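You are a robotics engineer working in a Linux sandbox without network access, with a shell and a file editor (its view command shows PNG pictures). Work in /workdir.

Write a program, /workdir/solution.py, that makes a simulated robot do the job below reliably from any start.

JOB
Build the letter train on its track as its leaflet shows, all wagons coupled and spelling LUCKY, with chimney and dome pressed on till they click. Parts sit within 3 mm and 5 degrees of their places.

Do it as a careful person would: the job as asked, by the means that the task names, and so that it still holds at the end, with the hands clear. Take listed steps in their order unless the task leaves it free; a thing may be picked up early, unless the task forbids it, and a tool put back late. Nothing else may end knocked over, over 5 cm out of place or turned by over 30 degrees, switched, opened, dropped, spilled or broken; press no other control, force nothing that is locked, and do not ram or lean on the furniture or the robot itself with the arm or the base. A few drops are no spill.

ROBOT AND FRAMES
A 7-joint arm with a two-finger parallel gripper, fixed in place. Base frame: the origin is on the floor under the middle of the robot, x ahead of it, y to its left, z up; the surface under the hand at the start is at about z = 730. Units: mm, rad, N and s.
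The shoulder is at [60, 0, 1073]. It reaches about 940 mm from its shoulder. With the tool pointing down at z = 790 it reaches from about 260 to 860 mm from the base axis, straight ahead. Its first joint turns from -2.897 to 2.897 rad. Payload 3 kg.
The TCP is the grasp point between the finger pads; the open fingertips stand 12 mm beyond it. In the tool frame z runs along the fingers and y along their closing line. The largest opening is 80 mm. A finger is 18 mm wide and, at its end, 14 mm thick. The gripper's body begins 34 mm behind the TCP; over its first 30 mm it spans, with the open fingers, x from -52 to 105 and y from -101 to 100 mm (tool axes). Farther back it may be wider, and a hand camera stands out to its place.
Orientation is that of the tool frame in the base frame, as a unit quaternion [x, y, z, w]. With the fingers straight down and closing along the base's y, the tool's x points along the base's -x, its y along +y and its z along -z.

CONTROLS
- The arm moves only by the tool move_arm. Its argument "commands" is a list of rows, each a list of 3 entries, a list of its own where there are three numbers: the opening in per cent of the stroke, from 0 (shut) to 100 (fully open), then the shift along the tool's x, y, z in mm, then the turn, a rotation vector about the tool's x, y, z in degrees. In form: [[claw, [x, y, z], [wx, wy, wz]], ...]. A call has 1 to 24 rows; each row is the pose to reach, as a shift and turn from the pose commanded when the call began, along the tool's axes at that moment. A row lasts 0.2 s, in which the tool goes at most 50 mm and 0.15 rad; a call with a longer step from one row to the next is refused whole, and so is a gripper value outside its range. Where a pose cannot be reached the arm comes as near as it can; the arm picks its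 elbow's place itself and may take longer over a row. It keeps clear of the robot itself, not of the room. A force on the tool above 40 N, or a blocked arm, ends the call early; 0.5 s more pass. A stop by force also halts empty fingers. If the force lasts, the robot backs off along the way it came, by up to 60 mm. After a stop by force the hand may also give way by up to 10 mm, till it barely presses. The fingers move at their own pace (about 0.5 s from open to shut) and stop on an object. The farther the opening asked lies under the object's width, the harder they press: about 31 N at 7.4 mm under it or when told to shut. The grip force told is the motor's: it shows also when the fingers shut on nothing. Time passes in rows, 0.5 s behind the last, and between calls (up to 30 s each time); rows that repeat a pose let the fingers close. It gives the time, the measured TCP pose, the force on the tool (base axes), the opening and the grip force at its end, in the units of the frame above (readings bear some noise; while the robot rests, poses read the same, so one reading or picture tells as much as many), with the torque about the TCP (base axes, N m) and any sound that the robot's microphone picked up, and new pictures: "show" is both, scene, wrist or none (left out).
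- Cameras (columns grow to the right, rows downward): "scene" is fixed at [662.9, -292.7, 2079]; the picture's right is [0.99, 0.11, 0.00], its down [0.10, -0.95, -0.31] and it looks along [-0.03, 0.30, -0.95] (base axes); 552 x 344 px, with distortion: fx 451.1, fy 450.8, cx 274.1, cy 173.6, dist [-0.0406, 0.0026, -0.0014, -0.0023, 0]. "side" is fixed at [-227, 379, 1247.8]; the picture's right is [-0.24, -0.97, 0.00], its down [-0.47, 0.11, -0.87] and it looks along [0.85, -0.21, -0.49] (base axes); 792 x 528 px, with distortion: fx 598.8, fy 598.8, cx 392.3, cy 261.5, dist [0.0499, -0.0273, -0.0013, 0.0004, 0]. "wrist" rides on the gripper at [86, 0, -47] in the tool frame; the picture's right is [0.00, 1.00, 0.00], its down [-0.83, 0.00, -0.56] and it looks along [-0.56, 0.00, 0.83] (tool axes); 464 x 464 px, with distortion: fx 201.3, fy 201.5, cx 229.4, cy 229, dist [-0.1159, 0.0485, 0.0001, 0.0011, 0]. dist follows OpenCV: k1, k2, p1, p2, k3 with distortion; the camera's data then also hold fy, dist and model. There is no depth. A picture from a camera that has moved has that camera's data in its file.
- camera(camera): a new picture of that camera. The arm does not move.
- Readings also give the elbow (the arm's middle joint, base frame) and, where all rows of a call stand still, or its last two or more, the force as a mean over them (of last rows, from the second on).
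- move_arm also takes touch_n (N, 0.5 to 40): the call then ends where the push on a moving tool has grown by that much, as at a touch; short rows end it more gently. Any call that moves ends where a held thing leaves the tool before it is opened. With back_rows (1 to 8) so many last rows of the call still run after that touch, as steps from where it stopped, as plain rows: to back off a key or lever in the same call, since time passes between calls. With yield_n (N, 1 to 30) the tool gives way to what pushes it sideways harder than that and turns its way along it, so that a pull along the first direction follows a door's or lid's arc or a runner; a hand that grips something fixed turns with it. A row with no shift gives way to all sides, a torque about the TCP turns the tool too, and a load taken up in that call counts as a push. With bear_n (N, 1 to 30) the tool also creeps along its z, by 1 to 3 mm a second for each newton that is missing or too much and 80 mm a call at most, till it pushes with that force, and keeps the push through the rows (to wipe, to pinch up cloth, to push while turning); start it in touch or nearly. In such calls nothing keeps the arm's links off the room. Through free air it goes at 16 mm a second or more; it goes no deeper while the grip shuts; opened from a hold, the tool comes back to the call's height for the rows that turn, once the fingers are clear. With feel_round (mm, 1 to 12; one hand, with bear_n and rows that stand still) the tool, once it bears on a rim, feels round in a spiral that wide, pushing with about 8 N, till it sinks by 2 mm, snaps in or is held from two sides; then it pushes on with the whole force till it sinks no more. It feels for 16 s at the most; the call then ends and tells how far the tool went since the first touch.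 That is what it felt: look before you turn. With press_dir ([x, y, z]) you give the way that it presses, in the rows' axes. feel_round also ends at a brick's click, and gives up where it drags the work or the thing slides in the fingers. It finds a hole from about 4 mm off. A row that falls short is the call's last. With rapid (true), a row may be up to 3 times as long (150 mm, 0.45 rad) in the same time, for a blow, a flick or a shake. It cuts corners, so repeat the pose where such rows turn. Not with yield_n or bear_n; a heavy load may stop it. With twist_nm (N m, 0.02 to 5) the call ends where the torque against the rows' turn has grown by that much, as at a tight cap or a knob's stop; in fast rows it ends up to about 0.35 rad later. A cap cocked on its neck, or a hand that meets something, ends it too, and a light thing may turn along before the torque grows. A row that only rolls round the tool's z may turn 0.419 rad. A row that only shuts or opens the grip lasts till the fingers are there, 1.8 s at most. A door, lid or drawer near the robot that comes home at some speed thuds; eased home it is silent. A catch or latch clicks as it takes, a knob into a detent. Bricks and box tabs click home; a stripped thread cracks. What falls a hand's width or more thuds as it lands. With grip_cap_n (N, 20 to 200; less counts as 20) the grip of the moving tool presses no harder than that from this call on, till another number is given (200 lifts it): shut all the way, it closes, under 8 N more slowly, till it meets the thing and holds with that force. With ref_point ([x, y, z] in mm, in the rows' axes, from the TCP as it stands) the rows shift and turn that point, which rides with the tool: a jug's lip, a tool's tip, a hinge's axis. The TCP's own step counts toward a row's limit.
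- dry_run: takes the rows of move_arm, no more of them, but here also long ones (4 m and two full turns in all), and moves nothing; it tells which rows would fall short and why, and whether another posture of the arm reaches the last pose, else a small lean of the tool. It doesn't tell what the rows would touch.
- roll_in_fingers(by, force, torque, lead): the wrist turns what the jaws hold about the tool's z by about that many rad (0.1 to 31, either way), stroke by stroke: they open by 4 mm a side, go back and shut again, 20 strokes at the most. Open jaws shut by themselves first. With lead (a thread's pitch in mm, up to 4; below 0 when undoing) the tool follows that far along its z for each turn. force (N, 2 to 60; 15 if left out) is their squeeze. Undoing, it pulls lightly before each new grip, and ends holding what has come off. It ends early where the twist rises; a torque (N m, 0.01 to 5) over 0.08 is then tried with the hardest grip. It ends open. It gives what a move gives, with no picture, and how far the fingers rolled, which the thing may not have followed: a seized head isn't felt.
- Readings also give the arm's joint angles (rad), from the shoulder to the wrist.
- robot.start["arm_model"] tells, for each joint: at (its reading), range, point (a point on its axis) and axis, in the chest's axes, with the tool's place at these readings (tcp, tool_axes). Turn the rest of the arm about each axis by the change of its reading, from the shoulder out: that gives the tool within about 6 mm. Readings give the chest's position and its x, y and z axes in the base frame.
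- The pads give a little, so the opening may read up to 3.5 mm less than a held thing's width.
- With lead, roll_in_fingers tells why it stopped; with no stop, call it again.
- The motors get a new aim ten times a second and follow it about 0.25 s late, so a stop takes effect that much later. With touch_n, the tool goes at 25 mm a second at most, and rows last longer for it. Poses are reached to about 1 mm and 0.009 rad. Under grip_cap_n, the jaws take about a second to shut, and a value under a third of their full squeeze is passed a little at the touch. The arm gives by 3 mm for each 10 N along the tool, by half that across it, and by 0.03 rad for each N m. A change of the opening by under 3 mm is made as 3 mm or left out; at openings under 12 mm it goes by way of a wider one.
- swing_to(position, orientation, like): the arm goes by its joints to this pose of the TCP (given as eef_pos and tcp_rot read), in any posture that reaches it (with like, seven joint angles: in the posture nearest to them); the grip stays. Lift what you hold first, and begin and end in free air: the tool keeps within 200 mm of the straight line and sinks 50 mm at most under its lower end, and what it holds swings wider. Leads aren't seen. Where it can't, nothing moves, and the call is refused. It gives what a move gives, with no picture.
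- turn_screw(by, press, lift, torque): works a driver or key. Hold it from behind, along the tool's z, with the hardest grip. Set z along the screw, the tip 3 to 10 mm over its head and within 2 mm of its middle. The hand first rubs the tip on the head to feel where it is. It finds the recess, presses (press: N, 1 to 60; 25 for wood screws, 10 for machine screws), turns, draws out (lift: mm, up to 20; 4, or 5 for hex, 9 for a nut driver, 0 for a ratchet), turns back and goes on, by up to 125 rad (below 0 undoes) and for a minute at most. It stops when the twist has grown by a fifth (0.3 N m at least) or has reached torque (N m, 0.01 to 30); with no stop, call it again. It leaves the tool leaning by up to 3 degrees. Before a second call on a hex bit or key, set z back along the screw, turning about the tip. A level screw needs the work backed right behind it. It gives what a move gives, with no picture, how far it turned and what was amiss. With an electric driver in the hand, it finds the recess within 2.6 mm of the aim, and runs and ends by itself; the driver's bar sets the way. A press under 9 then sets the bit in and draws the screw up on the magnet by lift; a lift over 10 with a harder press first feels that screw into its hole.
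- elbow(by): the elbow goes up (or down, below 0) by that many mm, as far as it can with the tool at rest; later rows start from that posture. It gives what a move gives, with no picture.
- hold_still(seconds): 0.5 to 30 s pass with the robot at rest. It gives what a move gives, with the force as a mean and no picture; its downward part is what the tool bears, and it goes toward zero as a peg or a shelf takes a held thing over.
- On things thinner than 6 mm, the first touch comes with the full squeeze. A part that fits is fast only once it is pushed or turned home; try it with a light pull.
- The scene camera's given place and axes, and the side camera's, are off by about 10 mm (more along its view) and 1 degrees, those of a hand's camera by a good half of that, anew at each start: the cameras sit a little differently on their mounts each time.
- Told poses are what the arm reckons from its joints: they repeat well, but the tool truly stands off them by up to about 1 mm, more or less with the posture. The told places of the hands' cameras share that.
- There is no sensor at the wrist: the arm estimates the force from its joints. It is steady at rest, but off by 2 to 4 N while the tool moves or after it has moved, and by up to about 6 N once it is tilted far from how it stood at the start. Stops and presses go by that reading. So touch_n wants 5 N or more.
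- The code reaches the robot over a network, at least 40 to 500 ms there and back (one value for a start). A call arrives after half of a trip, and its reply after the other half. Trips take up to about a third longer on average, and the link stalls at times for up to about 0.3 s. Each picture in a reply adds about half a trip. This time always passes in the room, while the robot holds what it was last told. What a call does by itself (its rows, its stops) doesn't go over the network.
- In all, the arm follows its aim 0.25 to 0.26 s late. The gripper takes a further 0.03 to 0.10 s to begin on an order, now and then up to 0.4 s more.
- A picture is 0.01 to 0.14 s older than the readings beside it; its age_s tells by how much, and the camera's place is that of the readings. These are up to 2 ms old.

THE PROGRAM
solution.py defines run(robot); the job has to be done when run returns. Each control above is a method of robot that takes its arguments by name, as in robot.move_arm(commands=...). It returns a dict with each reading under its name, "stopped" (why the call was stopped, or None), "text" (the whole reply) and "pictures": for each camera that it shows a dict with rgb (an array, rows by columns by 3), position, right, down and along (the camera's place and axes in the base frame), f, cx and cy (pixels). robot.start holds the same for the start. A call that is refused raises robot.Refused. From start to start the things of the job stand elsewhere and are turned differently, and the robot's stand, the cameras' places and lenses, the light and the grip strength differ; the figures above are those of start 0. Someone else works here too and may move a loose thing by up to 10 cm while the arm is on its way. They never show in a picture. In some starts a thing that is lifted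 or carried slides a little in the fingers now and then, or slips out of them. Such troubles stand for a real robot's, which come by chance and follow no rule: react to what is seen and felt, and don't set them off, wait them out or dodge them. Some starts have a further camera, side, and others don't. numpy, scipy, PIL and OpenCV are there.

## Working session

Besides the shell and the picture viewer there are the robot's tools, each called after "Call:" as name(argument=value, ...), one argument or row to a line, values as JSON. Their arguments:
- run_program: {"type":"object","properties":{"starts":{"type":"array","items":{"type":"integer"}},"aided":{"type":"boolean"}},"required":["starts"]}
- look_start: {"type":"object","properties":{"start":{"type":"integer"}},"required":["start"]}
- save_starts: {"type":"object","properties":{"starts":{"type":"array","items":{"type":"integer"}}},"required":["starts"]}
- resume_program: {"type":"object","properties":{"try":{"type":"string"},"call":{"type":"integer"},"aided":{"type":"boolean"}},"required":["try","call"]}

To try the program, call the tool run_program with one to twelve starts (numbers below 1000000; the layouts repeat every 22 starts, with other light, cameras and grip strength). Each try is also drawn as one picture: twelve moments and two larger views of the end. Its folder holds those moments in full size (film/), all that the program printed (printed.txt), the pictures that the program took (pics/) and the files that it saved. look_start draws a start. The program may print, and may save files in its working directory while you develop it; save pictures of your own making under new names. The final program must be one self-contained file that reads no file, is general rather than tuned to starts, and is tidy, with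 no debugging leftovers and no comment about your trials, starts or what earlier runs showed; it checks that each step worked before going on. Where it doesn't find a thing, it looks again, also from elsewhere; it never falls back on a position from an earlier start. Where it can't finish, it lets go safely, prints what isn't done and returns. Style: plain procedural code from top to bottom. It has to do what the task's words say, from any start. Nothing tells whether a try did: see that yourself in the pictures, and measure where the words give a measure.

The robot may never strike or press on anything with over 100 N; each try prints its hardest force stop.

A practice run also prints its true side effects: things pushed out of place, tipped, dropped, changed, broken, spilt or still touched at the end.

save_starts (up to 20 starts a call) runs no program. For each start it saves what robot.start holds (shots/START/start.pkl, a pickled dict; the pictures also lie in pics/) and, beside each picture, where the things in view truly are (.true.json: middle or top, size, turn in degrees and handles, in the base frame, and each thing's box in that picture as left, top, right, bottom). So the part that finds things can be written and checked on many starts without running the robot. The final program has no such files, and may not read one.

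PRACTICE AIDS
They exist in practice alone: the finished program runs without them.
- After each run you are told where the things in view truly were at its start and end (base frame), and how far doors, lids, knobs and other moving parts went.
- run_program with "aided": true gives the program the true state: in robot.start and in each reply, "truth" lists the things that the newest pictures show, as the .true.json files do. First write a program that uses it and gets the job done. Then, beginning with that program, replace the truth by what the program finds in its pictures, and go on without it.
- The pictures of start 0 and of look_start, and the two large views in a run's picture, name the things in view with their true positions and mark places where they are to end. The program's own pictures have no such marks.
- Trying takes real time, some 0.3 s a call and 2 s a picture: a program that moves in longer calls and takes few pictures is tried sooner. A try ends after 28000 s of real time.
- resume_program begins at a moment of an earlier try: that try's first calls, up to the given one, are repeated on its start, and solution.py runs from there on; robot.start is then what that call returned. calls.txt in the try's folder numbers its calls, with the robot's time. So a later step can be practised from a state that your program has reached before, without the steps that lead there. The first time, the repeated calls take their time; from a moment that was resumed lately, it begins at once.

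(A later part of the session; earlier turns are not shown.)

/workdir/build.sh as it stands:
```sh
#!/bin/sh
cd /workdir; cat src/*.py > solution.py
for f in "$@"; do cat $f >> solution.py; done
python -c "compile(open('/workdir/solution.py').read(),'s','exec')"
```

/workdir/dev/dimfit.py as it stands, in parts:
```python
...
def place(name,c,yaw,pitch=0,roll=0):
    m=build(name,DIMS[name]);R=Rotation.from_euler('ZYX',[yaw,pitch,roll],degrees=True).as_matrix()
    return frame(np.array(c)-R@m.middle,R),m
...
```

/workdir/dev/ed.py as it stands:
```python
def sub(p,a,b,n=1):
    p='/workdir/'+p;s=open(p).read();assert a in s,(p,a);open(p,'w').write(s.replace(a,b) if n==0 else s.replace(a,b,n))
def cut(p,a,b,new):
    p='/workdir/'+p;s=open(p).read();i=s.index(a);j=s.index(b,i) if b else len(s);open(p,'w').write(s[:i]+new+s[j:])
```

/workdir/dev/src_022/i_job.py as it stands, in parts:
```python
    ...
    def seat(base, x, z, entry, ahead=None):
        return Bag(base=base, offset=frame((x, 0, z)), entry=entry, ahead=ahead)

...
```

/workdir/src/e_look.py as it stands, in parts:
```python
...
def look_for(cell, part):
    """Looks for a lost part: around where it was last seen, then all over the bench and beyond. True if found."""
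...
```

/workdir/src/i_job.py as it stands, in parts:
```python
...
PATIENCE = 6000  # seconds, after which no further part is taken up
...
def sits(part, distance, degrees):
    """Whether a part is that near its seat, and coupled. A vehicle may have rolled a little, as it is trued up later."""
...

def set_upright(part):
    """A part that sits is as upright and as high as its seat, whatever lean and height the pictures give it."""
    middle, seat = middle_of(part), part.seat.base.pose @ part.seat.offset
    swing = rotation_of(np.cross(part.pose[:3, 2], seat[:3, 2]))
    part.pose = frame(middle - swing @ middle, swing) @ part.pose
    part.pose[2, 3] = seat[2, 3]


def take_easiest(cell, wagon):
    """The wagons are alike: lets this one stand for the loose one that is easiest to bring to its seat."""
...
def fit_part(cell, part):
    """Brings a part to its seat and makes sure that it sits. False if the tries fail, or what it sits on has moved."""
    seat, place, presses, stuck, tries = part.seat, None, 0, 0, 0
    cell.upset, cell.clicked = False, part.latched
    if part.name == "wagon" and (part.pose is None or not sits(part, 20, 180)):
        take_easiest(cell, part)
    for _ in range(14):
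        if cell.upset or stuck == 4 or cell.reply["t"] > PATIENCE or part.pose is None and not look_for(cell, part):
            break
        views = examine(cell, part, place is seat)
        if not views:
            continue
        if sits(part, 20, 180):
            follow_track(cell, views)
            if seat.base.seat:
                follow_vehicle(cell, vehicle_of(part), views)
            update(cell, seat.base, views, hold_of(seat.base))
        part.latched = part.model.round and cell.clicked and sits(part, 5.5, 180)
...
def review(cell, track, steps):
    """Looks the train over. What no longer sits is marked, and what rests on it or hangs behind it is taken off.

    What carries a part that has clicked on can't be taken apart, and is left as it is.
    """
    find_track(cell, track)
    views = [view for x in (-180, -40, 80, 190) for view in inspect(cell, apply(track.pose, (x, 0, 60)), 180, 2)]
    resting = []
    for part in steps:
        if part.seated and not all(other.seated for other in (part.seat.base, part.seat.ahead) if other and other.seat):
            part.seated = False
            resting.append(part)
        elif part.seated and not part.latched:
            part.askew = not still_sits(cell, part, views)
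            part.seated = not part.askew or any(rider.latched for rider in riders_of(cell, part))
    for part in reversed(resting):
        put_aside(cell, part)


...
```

```bash
cd /workdir; cat src/f_plan.py src/h_track.py
```

```text
# ---------------------------------------------------------------- grips and plans

BLIND = 60


def sample_grips(model):
    """Tool poses on a part at which both pads hold it, with the width held, the opening needed and a cost."""
    centre = model.middle * Z
    reach = 6 * int(length(model.corners - centre).max() / 6 + 3)
    span = np.arange(-reach, reach + 1)
    cells, pad = grid(span, span), grid(np.arange(-8, 9), np.arange(-8, 9))
    off_grooves = (np.abs(pad) > 2).all(1)
    x, z = grid(span[12:-12:1 if model.round else 2], span[12:-12:1 if model.round else 2]).T.astype(int) + reach
    ceiling = np.interp(span - span[x, None], (-21, -20, 23, 24, 64, 65), (-40, -34, -34, -60, -60, -34))
    found = []
    for closing in (Y, Z, -Z) if model.round else (Y, -Y, X, -X, Z, -Z):
        along = Y if closing[2] else -Z
        down = np.c_[np.cross(closing, along), closing, along]
        origins = centre + cells @ down[:, ::2].T
        faces = np.array([100 - cast(model, origins + 100 * way, -way)[0].clip(0, 200) for way in (closing, -closing)])
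        for pitch in turn(Y, np.arange(0, 1 if model.round and closing[2] else 360, 15)):
            source = np.clip(np.round(cells @ pitch[::2, ::2].T) + reach, 0, 2 * reach).astype(int)
            relief = faces[:, source @ (len(span), 1)].reshape(2, len(span), -1)
            inner, outer, shank, channel = (ndimage.maximum_filter(relief, (1, *size))
                                            for size in ((13, 13), (21, 21), (25, 29), (25, 1)))
            top, nearest = inner[:, x, z], np.where(relief[0] > -99, span, 999).min(1)
            channel = np.maximum.accumulate(channel, 2)[:, x, z + 11]
            opening = top.sum(0) + 2 * (channel - top).max(0) + 9
            fits = ((outer[:, x, z] - top < .9) & (shank[:, x, np.maximum(z - 23, 0)] - top < 3.5)).all(0)
            fits &= (top.sum(0) > 8) & (opening < 79) & (nearest - span[z, None] > ceiling).all(1)
            under = relief[:, x[fits, None] + pad[:, 0].astype(int), z[fits, None] + pad[:, 1].astype(int)]
            touch = (under > top[:, fits, None] - .4).all(0)
            share = touch / np.maximum(touch.sum(1, keepdims=True), 1)
            middle = share @ pad
            spread = np.einsum("nk,ki,kj->nij", share, pad, pad) - middle[:, :, None] * middle[:, None]
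            narrow, wide = np.sqrt(np.abs(np.linalg.eigvalsh(spread)) + 1e-6).T
            local = np.c_[span[x], (top[0] - top[1]) / 2, span[z]][fits]
            contact = centre + (local + np.insert(middle, 1, 0, 1)) @ (down @ pitch).T
            cost = 4 / wide + 2 / (narrow + 1) + length(middle) / 5 + length(contact[:, :2]) / 12 + contact[:, 2] / 60
            cost += 3 * (wide < 2.2) + np.where((touch & off_grooves).sum(1) > 2, 0, np.inf)
            cost += 10 * (cost > 10)
            poses = frame(centre + (local - 3 * Z) @ (down @ pitch).T, down @ pitch)
            good = choice_of_grips(model, poses, opening[fits], cost)
            found.append((poses[good], top.sum(0)[fits][good], opening[fits][good], cost[good], 0 * good + len(found)))
    return Bag(**dict(zip(("poses", "widths", "openings", "costs", "kinds"), map(np.concatenate, zip(*found)))))


def floor_room(model, poses, openings):
    """For each way in which a part can lie or stand: how far the fingertips of each grip stay above the floor."""
    floors = np.vstack([model.rests, model.tilts, [np.eye(4)]]) @ model.twins[::12 if model.round else 1, None]
    tools = floors.reshape(-1, 1, 4, 4) @ poses
    return tools[..., 2, 3] + 12 * tools[..., 2, 2] - 9 * np.abs(tools[..., 2, 0]) - (openings / 2 + 14) * np.abs(tools[..., 2, 1])


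def choice_of_grips(model, poses, openings, costs):
    """Of grips from one direction: a spread of the firm ones and of the slim ones, and the firmest for each two rests."""
    order = np.argsort(costs)[:(costs < 10).sum()]
    firm = order[costs[order] < min(costs.min(initial=9) + 2, 6.5)]
    slim = np.flatnonzero((openings < 20) & (costs < 22))
    chosen = [firm[::1 + len(firm) // 50], order[::1 + len(order) // 15], slim[::1 + len(slim) // 20]]
    rooms = floor_room(model, poses[order], openings[order])
    for one, other in combinations([*(rooms > 2.2), *(rooms > 4)], 2):
        chosen.append(order[one & other][:1])
    return np.unique(np.concatenate(chosen))


def some(grips, index):
    return Bag(**{key: values[index] for key, values in vars(grips).items()})


def sample_rests(model):
    """The ways in which a part lies still, as poses on the plane z = 0."""
    centre = np.average(model.skin.points, 0, model.skin.areas)
    tipped = turn(Z, np.arange(0, 360, 30)) @ turn(X, 14) @ -Z
    rests = np.zeros((0, 4, 4))
    faces = ConvexHull(model.corners - centre).equations
    for down in faces[np.argsort(-faces[:, 3]), :3]:
        rotation = Rotation.align_vectors(-Z, down)[0].as_matrix()
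        points = (model.corners - centre) @ rotation.T
        height = -points[:, 2].min()
        known = (rests[:, 2, :3] @ model.twins[:, :3, :3] @ -down > .95).any()
        square = np.abs(down).max() > .9 and down[2] < .5
        if square and not known and ((points @ tipped.T).max(0) > height - .05).all():
            rests = np.concatenate([rests, frame(Z * height - rotation @ centre, rotation)[None]])
    return steadied(model, rests)


def sample_tilts(model):
    """Slanted poses from which a round part falls into one of its rests, and the number of that rest."""
    centre = np.average(model.skin.points, 0, model.skin.areas)
    tilts, rests = np.zeros((0, 4, 4)), []
    for number, rest in enumerate(model.rests if model.round else ()):
        for way in (Y,) if rest[2, 2] > .9 else (Y, -Y):
            rotations = turn(way, np.arange(0, 56)) @ rest[:3, :3]
            heights = -(rotations @ (model.corners - centre).T)[:, 2].min(1)
            safe = int(.55 * heights.argmax())
            if safe > 10:
                tilts = np.vstack([tilts, [frame(Z * heights[safe] - rotations[safe] @ centre, rotations[safe])]])
                rests.append(number)
    return tilts, rests


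def steadied(model, poses):
    """Spins a round part about its axis, so that its y is level."""
    spin = np.degrees(np.arctan2(poses[..., 2, 1], poses[..., 2, 0]))
    return poses @ frame(rotation=turn(Z, spin)) if model.round else poses


def finger_room(cell, heights, tools, openings, step):
    fingers = [tools @ frame(side * Y * openings[:, None] / 2, turn(Z, 90 - 90 * side)) for side in (1, -1)]
    return np.minimum(*(headroom(heights, finger, cell.hand.finger[::step]) for finger in fingers))


def hand_room(cell, heights, tools, openings, step=1):
    """How far the hand stays above the map in each pose; step thins out the points tested."""
    return np.minimum(finger_room(cell, heights, tools, openings, step), headroom(heights, tools, cell.hand.body[::step]))


def failures_near(cell, tools):
    """For each tool pose: how often one much like it has failed."""
    distances, angles = gap(tools, np.reshape(cell.shunned, (-1, 1, 4, 4)))
    return ((distances < 25) & (angles < 22)).sum(0)


def rate_grips(cell, model, poses, grips, maps, rough=False, askew=0):
    """For each pose of a part and each grip: the best way for the arm to be there, and its cost (inf if none)."""
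    twins = model.twins[::6 if rough and model.round else 1]
    tools = (steadied(model, poses)[:, None] @ twins)[:, None] @ grips.poses[:, None]
    tools[..., :3, :3] = turn(Z, askew) @ tools[..., :3, :3]
    shape, tools = tools.shape[:3], tools.reshape(-1, 4, 4)
    widths, openings = (np.broadcast_to(values[:, None], shape).ravel() for values in (grips.widths, grips.openings))
    lean = np.degrees(np.arccos(np.clip(-tools[:, 2, 2], -1, 1)))
    index = np.flatnonzero((lean < 77) & (np.abs(tools[:, 2, 1]) < .75))
    for back, spread, step in ((0, openings, 23), (0, widths, 1), (0, openings, 1), (15, openings, 3),
                               (35, openings, 3), (55, openings, 3)):
        index = index[hand_room(cell, maps.tight, tools[index] @ frame(-back * Z), spread[index], step) > 1.2]
    costs, joints = np.full(len(tools), np.inf), np.zeros((len(tools), 7))
    joints[index], strain = solve_joints(cell.arm, tools[index])
    index, strain = index[np.isfinite(strain)], strain[np.isfinite(strain)]
    room = hand_room(cell, maps.wide, tools[index], openings[index], 2)
    costs[index] = strain + (lean[index] / 40) ** 2 + np.clip(4 - room, 0, 6) / 4
    wrists = forward(cell.arm, joints[index])[2]
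    costs[index[wrists[:, 2] < maps.coarse[map_cells(wrists)] + 70]] = np.inf
    costs[index] += 4 * failures_near(cell, tools[index]) + .04 * length(joints[index] - cell.joints)
    best = costs.reshape(shape).argmin(2) + np.arange(shape[0] * shape[1]).reshape(shape[:2]) * shape[2]
    return Bag(costs=costs[best], tools=tools[best], joints=joints[best])


def map_room(cell, without, setbacks=0):
    """Height maps with three margins. The least margin shrinks with each setback, to nothing after the second."""
    tight, wide = map_heights(cell, 2, without), map_heights(cell, 6, without)
    tight = cv2.erode(tight, cv2.getStructuringElement(cv2.MORPH_CROSS, (3, 3)), iterations=min(setbacks, 2))
    return Bag(tight=tight, wide=wide, coarse=cv2.dilate(wide, np.ones((101, 101))))


def make_place(base, offset, entry=0, ahead=None, proud=0, settles=None):
    """A pose on a base. A part is lowered in by entry, may couple to the one ahead, and is let go proud of the pose."""
    return Bag(base=base, offset=offset, entry=entry, ahead=ahead, proud=proud, settles=settles)


def parking_places(cell, part):
    """Places at which a part could be put down for a while: the boards' free slots, and their near edges.

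    At an edge the hand can lean low, because it hangs out over the table. Each place names the one it settles in.
    """
    model, places = part.model, []
    tight, wide = map_heights(cell, 8, [part]), map_heights(cell, 26, [part])
    for board in (thing for thing in placed(cell) if thing.model.paint == BOARD):
        top, half = board.pose[2, 3] + BOARD_TOP, board.model.high[0] - model.radius - 8
        for (number, rest), heading in product(enumerate(model.rests), frame(rotation=turn(Z, np.arange(0, 360, 30)))):
            poses = heading @ np.vstack([[rest], model.tilts[np.equal(model.tilted, number)]])
            corners = apply(poses[0], model.corners)
            y = board.model.low[1] + 7 + 5 * model.round - corners[corners[:, 2] < 1, 1].min()
            spots = frame(grid(np.linspace(-half, half, 9), [y], [BOARD_TOP]))
            spots = spots[tight[map_cells(apply(board.pose @ spots @ poses[0], model.probes.points))].max(1) < top + 3]
            for spot in spots[np.unique(np.linspace(0, len(spots) - 1, min(len(spots), 3 - model.round)).astype(int))]:
                places += [make_place(board, offset, settles=len(places)) for offset in spot @ poses]
        for (x, size), heading in product(board.model.slots, (0, 180)):
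            if size == model.tenon and wide[map_cells(apply(board.pose, (x, 51, 0)))] < top + 3:
                places.append(make_place(board, frame((x, 51, BOARD_TOP), turn(Z, heading)), 10, settles=len(places)))
    return places


def poses_of(places):
    return np.array([shifted(place.base.pose @ place.offset, Z * place.proud) for place in places])


def rate_picks(cell, part, grips, maps, twists):
    """Like rate_grips for a part as it lies, but also for grips that turn it a little as the fingers close."""
    ways = []
    for degrees in twists:
        wider = some(grips, slice(None))
        wider.openings = np.minimum(grips.openings + abs(degrees) * .8, 80)
        way = some(rate_grips(cell, part.model, part.pose[None], wider, maps, askew=degrees), 0)
        way.openings, way.twists = wider.openings, degrees + 0 * wider.openings
        if degrees:
            index = np.flatnonzero(np.isfinite(way.costs))
            x, y, z = np.moveaxis(apply(inverse(way.tools[index]) @ part.pose, part.model.skin.points), -1, 0)
            free = np.minimum(grips.widths[index, None] + 1 + abs(degrees) * .8, 72) / 2 + 3 * (z < -10)
            struck = ((np.abs(x) < 12) & (z < 13.3) & (np.abs(y) > free)) | (z < -31)
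            way.costs[index] += np.where(struck.any(1), np.inf, 4 + (degrees / 8) ** 2)
        ways.append(way)
    best = np.argmin([way.costs for way in ways], 0), np.arange(len(grips.costs))
    return Bag(**{key: np.array([vars(way)[key] for way in ways])[best] for key in vars(ways[0])})


def shortlist(model, usable):
    """For each direction of the hand and each two situations, the best grip that would do in both."""
    grips = model.grips
    order, chosen = np.argsort(grips.costs), []
    for first, second in combinations([*usable, *(floor_room(model, grips.poses, grips.openings) > 2.2)], 2):
        both = order[(first & second)[order]]
        chosen.append(both[np.unique(grips.kinds[both], return_index=True)[1]])
    return np.unique(np.concatenate(chosen))


def direct_costs(cell, part, seat, maps):
    """For each grip: how the part would be picked, and the cost of taking it on to its seat."""
    grips = grips_of(part.model)
    onward = rate_grips(cell, part.model, poses_of([seat]), grips, maps).costs[0] if seat else grips.costs + np.inf
    return rate_picks(cell, part, grips, maps, (0,)), onward


def plan_move(cell, part, seat, maps, keep_off=None):
    """The first grip on a part's way to its seat, and the places at which it may be set down.

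    Where one grip can't take it there, the way leads over the boards, where the part is gripped anew.
    If there is no such way either, the plan is a blind one: to take the part into the open, however it then lies.
    Without a seat, the part is just put out of the way, far from the point keep_off.
    """
    model, places = part.model, [seat] if seat else []
    pick, onward = direct_costs(cell, part, seat, maps)
    grips, remaining = model.grips, np.zeros(len(places))
    if (pick.costs + grips.costs + onward).min() > 9:
        if not model.round and pick.costs.min() > 6:
            pick = rate_picks(cell, part, grips, maps, (0, -8, 8, -16, 16, -24, 24))
        parkings = parking_places(cell, part)
        if parkings and np.isfinite(pick.costs).any():
            index = shortlist(model, [np.isfinite(pick.costs), np.isfinite(onward)])
            there = rate_grips(cell, model, poses_of(parkings), some(grips, index), maps, rough=True).costs
            ahead = np.array([np.inf if seat else 3 - place.entry / 4 for place in parkings])
            if keep_off is not None:
                ahead[length(poses_of(parkings)[:, :3, 3] - keep_off) < 220] = np.inf
            for _ in range(4):
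                if seat:
                    leaving = 3 + (there + (grips.costs + onward)[index]).min(1, initial=np.inf)
                    ahead = np.minimum(ahead, leaving[[place.settles for place in parkings]])
                onward[index] = np.minimum(onward[index], (there + ahead[:, None]).min(0))
            places, remaining = places + parkings, np.r_[remaining, ahead]
    total = pick.costs + grips.costs + np.minimum(onward, BLIND)
    best = total.argmin()
    if np.isfinite(total[best]):
        return Bag(grip=some(grips, [best]), pick=some(pick, best), cost=total[best], places=places, remaining=remaining)


def blockers(cell, part, plan):
    """The loose parts that are in the hand's way, if a much better plan than this one could be made without them."""
    loose = [other for other in parts_of(cell) if other.pose is not None and not other.seated and other is not part]
    maps, limit = map_room(cell, [part] + loose), plan.cost - 10 if plan else np.inf
    plan = plan_move(cell, part, part.seat, maps)
    if plan is None or plan.cost > limit:
        return []
    place, ends = choose_place(cell, part, plan, plan.grip, maps), [plan.pick.tools]
    if place and place.asked is part.seat:
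        ends.append(place.base.pose @ place.offset @ plan.grip.poses[0])
    tools = np.vstack([np.array(ends) @ frame(-back * Z) for back in (0, 25, 55)])
    points = np.vstack([hand_points(cell, plan.pick.openings), apply(inverse(plan.grip.poses[0]), part.model.probes.points)])
    hand = apply(tools, points).reshape(-1, 3)

    def touched(other):
        outline = apply(other.pose, other.model.probes.points)
        return (outline[:, 2] + 3 > np.array([hand[near, 2].min(initial=np.inf) for near in
                                              KDTree(hand[:, :2]).query_ball_point(outline[:, :2], 7)])).any()
    return list(filter(touched, loose))


def choose_place(cell, part, plan, grip, maps):
    """The best of a plan's places for a part held in this grip, with the tool's pose and the joints for it."""
    if not plan.places:
        return None
    ways = rate_grips(cell, part.model, poses_of(plan.places), grip, maps)
    best = (ways.costs[:, 0] + np.minimum(plan.remaining, BLIND)).argmin()
    if np.isfinite(ways.costs[best, 0]):
        place, way = plan.places[best], some(ways, (best, 0))
        offset = inverse(place.base.pose) @ way.tools @ inverse(grip.poses[0])
        return Bag(base=place.base, offset=offset, entry=place.entry, joints=way.joints, asked=place)


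def grips_of(model):
    if model.grips is None:
        model.rests = sample_rests(model)
        model.tilts, model.tilted = sample_tilts(model)
        model.grips = sample_grips(model)
    return model.grips


# ---------------------------------------------------------------- moving the track

# Faces to push on: the middle of the top edge, the way of the push, the height of the floor, the opening.
TRACK_FACES = (((-235.3, 0, 44.9), -X, DECK + 8, 28), ((271.8, 0, DECK), -X, 4, 56),
               ((-248.4, 0, 44.9), X, DECK + 4, 28), ((257, 0, 32.7), X, DECK, 28), ((-271.8, 0, DECK), X, 4, 56))
# The buffer and the end stop, at the height to which the fingertips go down to pinch them.
TRACK_HANDLES = np.array([(-241.9, 0, DECK + 6), (262.8, 0, DECK + 1.5)])


def find_track(cell, track):
    """Finds the track anew, about where it is thought to be. False if the pictures don't bear it out."""
    views = [view for x in (-220, 220) for view in inspect(cell, apply(track.pose, (x, 0, DECK)), 190, 2)]
    others = [thing for thing in placed(cell, track) if not thing.seated]
    guesses = level_poses(levelled(track.pose), np.arange(-120, 121, 15), np.arange(-60, 61, 15), np.arange(-12, 13, 4))
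    poses = track.pose, find_flat(track.model, views, guesses, others)[0]
    fits = []
    for pose in poses:
        pose = refine(track.model, pose, views, others, LEVEL, (10, 8, 6, 4, 3, 2, 2))
        fits.append((edge_support(track.model, pose, views, others), pose))
    (_, share), pose = max(fits, key=lambda fit: fit[0])
    if share > .3:
        shift_track(cell, track, pose)
    return share > .3


def plan_push(cell, track, shift):
    """The best stroke of the fingertips' sides that pushes the track lengthwise, or None.

    The fingers are spread to keep it straight, and shut where the hand has to stand askew to find room.
    """
    way, along = unit(shift), track.pose[:3, :3] @ unit(shift)
    across, options = np.cross(Z, way), []
    maps = [map_heights(cell, 3, without) for without in ([], [track], [track] + riders_of(cell, track))]
    lean, tilt, spin = grid(np.arange(-45, 46, 7.5), np.arange(-30, 31, 10), np.arange(0, 360, 30)).T
    askew = (tilt != 0) | (spin % 180 != 0)
    rotations = turn(way, tilt) @ turn(across, lean) @ np.c_[way, -across, -Z] @ turn(Z, spin)
    costs = np.abs(lean) / 15 + (lean > 0) + np.abs(tilt) / 10 + 2 * askew + 2 * (spin % 90 != 0)
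    for (edge, face_way, floor, spread), number in product(TRACK_FACES, np.argsort(costs)):
        if face_way @ way < .9:
            continue
        opening = 0 if askew[number] else spread
        points = hand_points(cell, opening)
        fingers = points[:2 * len(cell.hand.finger)] @ rotations[number].T
        height = floor + 2.5 - fingers[:, 2].min()
        tips = fingers[fingers[:, 2] + height < edge[2] + 3]
        place = np.array(edge) * (1, 1, 0) + Z * height - way * ((tips @ way).max() + 6) - across * (tips @ across).mean()
        start = track.pose @ frame(place, rotations[number])
        for share in (1, .5):
            tools = shifted(start, np.r_[0, 7, np.linspace(7, share * length(shift) + 6, 6)][:, None] * along)
            if all(headroom(heights, poses, points).min() > 1.5 for heights, poses in zip(maps, np.split(tools, (1, 2)))):
                options.append(Bag(tools=tools[[0, -1]], opening=opening, cost=costs[number] + 8 * (1 - share)))
    if options:
        joints, strain = solve_joints(cell.arm, np.vstack([option.tools for option in options]))
        totals = [option.cost for option in options] + np.maximum(strain[::2], strain[1::2])
        best = totals.argmin()
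        return Bag(joints=joints[2 * best], **vars(options[best])) if np.isfinite(totals[best]) else None


def push_track(cell, track, shift):
    """Pushes the track, and finds it again. False if that couldn't be done."""
    push, along = plan_push(cell, track, shift), track.pose[:3, :3] @ unit(shift)
    if push is None or not travel(cell, shifted(push.tools[0], Z * 30), push.joints):
        return False
    start, end = push.tools
    set_opening(cell, push.opening)
    settle(cell, shifted(start, Z * 18), 0 * Z, .7)
    if glide(cell, start, 3, touch_n=7):
        glide(cell, shifted(start, 10 * along), 1)
        glide(cell, end, 3, touch_n=16)
        shift_track(cell, track, shifted(track.pose, along * max((cell.tool - start)[:3, 3] @ along - 7, 0)))
        glide(cell, shifted(cell.tool, -7 * along), 3)
    glide(cell, shifted(cell.tool, Z * 40), 8)
    return find_track(cell, track)


def plan_drag(cell, track, end, by):
    """How the fingers pinch the buffer or the end stop to swing that end of the track sideways, or None."""
    handle, pivot = TRACK_HANDLES[end], frame(TRACK_HANDLES[1 - end])
    degrees = np.degrees(by / (handle[0] - pivot[0, 3])) * np.linspace(0, 1, 2 + int(abs(by) / 2))
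    poses = track.pose @ pivot @ frame(rotation=turn(Z, degrees)) @ inverse(pivot)
    y, lean, spin = grid(np.arange(-20, 21, 10), np.arange(-45, 46, 2.5), (90, 270)).T
    tips = handle + np.c_[0 * y, y, 9 * np.abs(np.sin(np.radians(lean)))]
    grips = frame(tips, turn(X, lean) @ turn(Y, 180) @ turn(Z, spin)) @ frame(-12 * Z)
    heights, costs = map_heights(cell, 4, [track]), np.abs(lean) / 10 + np.abs(y) / 40
    for pose in poses[[-1, 0]]:
        joints, strain = solve_joints(cell.arm, pose @ grips)
        costs = costs + np.where(hand_room(cell, heights, pose @ grips, 26 + 0 * y) > 3, strain, np.inf)
    if np.isfinite(costs.min()):
        return Bag(tools=poses @ grips[costs.argmin()], joints=joints[costs.argmin()], result=poses[-1])


def drag_end(cell, track, end, by):
    """Drags one end of the empty track sideways, and finds the track again. False if that couldn't be done."""
    drag = plan_drag(cell, track, end, by)
    if drag is None or not travel(cell, shifted(drag.tools[0], Z * 35), drag.joints):
        return False
    set_opening(cell, 26)
    settle(cell, shifted(drag.tools[0], Z * 22), 0 * Z, .7)
    if glide(cell, drag.tools[0], 3, touch_n=7):
        set_opening(cell, 0)
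        if cell.width > 8 and follow(cell, drag.tools, touch_n=16):
            track.pose = drag.result
        set_opening(cell, 26)
    glide(cell, shifted(cell.tool, Z * 40), 8)
    return find_track(cell, track)


def needed_shift(cell, track):
    """The least shift of the track, in its own frame, that brings the whole train well within the arm's reach."""
    shifts = grid(np.arange(-240, 241, 10), np.arange(-40, 41, 5), [0])
    poses = track.pose @ frame(shifts)
    ends = apply(poses, [(-200, 0, 0), (212, 0, 0)])
    beyond = np.maximum(length((ends - cell.arm.shoulder)[..., :2]) - 800, 0)
    costs = beyond.sum(1) + np.abs(shifts) @ (.1, .6, 0) + 25 * (shifts != 0).sum(1)
    furniture = map_heights(cell, 10, [track] + parts_of(cell))
    costs[(headroom(furniture, poses, track.model.probes.points) < -5) & shifts.any(1)] = np.inf
    return shifts[costs.argmin()]


def in_the_way(cell, track, shift):
    """The loose parts that the track would meet."""
    low, high = track.model.low + np.minimum(shift, 0) - 10, track.model.high + np.maximum(shift, 0) + 10
    loose = [part for part in parts_of(cell) if part.pose is not None and not part.seated]
    outlines = [apply(inverse(track.pose) @ part.pose, part.model.probes.points) for part in loose]
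    return [part for part, points in zip(loose, outlines) if ((points > low) & (points < high))[:, :2].all(1).any()]


def move_track(cell, track, goal):
    """Brings the track to about that pose, after clearing its way. With a train on it, it is only moved lengthwise."""
    for _ in range(8):
        misses = (apply(inverse(track.pose) @ goal, TRACK_HANDLES) - TRACK_HANDLES) * (1, not riders_of(cell, track), 0)
        end = np.abs(misses[:, 1]).argmax()
        if abs(misses[end, 0]) < 12 and abs(misses[end, 1]) < 7:
            return
        for part in in_the_way(cell, track, misses[end]):
            put_aside(cell, part)
        if abs(misses[end, 0]) < 12:
            done = drag_end(cell, track, end, misses[end, 1])
        else:
            done = push_track(cell, track, misses[end] * X)
        if not done and not find_track(cell, track):
            return
```

```bash
cd /workdir/dev; python - <<'E'
from ed import *
sub('src/i_job.py','''def set_upright(part):''','''def supported(part):
    """Whether what a part sits on and couples to is in place."""
    return all(other.seated for other in (part.seat.base, part.seat.ahead) if other and other.seat)


def set_upright(part):''')
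sub('src/i_job.py','''        if part.seated and not all(other.seated for other in (part.seat.base, part.seat.ahead) if other and other.seat):
''','''        if part.seated and not supported(part):
''')
sub('src/i_job.py','''    if part.name == "wagon" and (part.pose is None or not sits(part, 20, 180)):
        take_easiest(cell, part)
    for _ in range(14):
        if cell.upset or stuck == 4 or cell.reply["t"] > PATIENCE or part.pose is None and not look_for(cell, part):
            break
''','''    if part.name == "wagon" and supported(part) and (part.pose is None or not sits(part, 20, 180)):
        take_easiest(cell, part)
    for _ in range(14):
        if cell.upset or stuck == 4 or cell.reply["t"] > PATIENCE:
            break
        if part.pose is None and not look_for(cell, part) or not supported(part):
            break
''')
E
cd ..; grep -c "LOSE" runs/03*/log.txt | tr '\n' ' '; echo; grep -h -B3 "LOSE" runs/03[012]*/log.txt | grep -v "^--" | grep -B1 LOSE | grep -v "^--" | cut -c1-90 | head -70
```

```text
runs/030_start331/log.txt:1 runs/030_start332/log.txt:0 runs/030_start333/log.txt:0 runs/030_start336/log.txt:0 runs/030_start338/log.txt:1 runs/030_start343/log.txt:0 runs/030_start344/log.txt:1 runs/030_start346/log.txt:4 runs/030_start347/log.txt:2 runs/030_start348/log.txt:1 runs/030_start349/log.txt:0 runs/030_start350/log.txt:1 runs/031_start352/log.txt:0 runs/031_start353/log.txt:0 runs/031_start356/log.txt:3 runs/031_start357/log.txt:0 runs/031_start359/log.txt:1 runs/031_start361/log.txt:1 runs/031_start362/log.txt:1 runs/031_start363/log.txt:0 runs/031_start364/log.txt:0 runs/031_start367/log.txt:0 runs/031_start372/log.txt:1 runs/031_start373/log.txt:0 runs/032_start376/log.txt:2 runs/032_start377/log.txt:0 runs/032_start380/log.txt:0 runs/032_start382/log.txt:0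 runs/032_start385/log.txt:0 runs/032_start387/log.txt:2 runs/032_start388/log.txt:0 runs/032_start390/log.txt:0 runs/032_start391/log.txt:0 runs/032_start392/log.txt:0 runs/032_start393/log.txt:0 runs/032_start394/log.txt:0 
    refit wagon pic52x3 m-469 p-0.97 s1.11 e0.08 [0.47 0.23 0.09] [-0.1  0.4  0.6]
    LOSE wagon
    refit wagon pic63x3 m-477 p-0.99 s1.13 e0.09 [ 0.19 -0.25  0.51] [-1.6  0.3  0.6]
    LOSE wagon
    refit wagon pic38x3 m-529 p-1.00 s1.19 e0.03 [-0.19 -0.87  0.19] [-1.7  0.9 -0. ]
    LOSE wagon
    #172 t391 move_arm z791.8 F[0.5 1.1 0.5] w0.0 stopped in row 4: the held thing left th
    LOSE chassis
    #342 t709 move_arm z824.8 F[ 2.  -1.6 -0.4] w0.0 stopped in row 11: the held thing lef
    LOSE wagon
    #674 t1343 move_arm z822.3 F[-1.7  1.8  0.3] w0.0 stopped in row 10: the held thing le
    LOSE U
    #735 t1459 move_arm z837.2 F[ 2.   0.4 -0.3] w0.0 stopped in row 6: the held thing lef
    LOSE U
    #357 t767 move_arm z821.0 F[ 0.5 -1.1 -0.6] w0.0 stopped in row 4: the held thing left
    LOSE roof
  #597 t1247 move_arm z815.0 F[ 0.1 -1.4  2.1] w0.0 stopped in row 6: the held thing left 
  LOSE C
    #652 t1397 move_arm z835.2 F[1.  1.7 0.9] w0.0 stopped in row 10: the held thing left 
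    LOSE C
    #53 t153 move_arm z847.3 F[ 1.7 -0.7 -0.3] w0.0 stopped in row 4: the held thing left 
    LOSE chassis
    refit wagon pic32x3 m-414 p-0.87 s1.06 e0.09 [-0.22 -0.35  0.1 ] [0.1 0.  0.7]
    LOSE wagon
    #238 t508 move_arm z813.6 F[-0.7 -1.3  0.5] w0.0 stopped in row 18: the held thing lef
    LOSE wagon
  #260 t555 move_arm z794.2 F[-0.8 -1.3 -1.1] w0.0 stopped in row 6: the held thing left t
  LOSE wagon
    #220 t485 move_arm z801.6 F[-0.1 -1.7  0.7] w0.0 stopped in row 7: the held thing left
    LOSE wagon
    refit wagon pic32x3 m-502 p-1.00 s1.15 e0.06 [-0.21 -0.38  0.11] [-1.4 -0.4  0.4]
    LOSE wagon
    refit wagon pic42x3 m-512 p-1.00 s1.17 e0.05 [ 0.63  0.75 -0.03] [ 1.2 -0.4 -0.7]
    LOSE wagon
    #682 t1368 move_arm z793.2 F[-1.  -1.1  1. ] w0.0 stopped in row 9: the held thing lef
    LOSE Y
    #181 t389 move_arm z835.0 F[ 1.1 -0.1 -1.1] w0.0 stopped in row 9: the held thing left
    LOSE wagon
    #280 t582 move_arm z834.8 F[ 0.  -0.4 -0.7] w0.0 stopped in row 6: the held thing left
    LOSE boiler
    #258 t600 move_arm z836.7 F[ 0.5 -1.2  0.7] w31.5 stopped in row 7: the held thing lef
    LOSE wagon
    #354 t807 move_arm z850.4 F[ 0.2 -0.7  0.7] w0.0 stopped in row 6: the held thing left
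    LOSE wagon
```

```bash
cd /workdir; ./build.sh dev/z_dev.py && cp solution.py dev/sol_033.py
```

```text
(no output)
```

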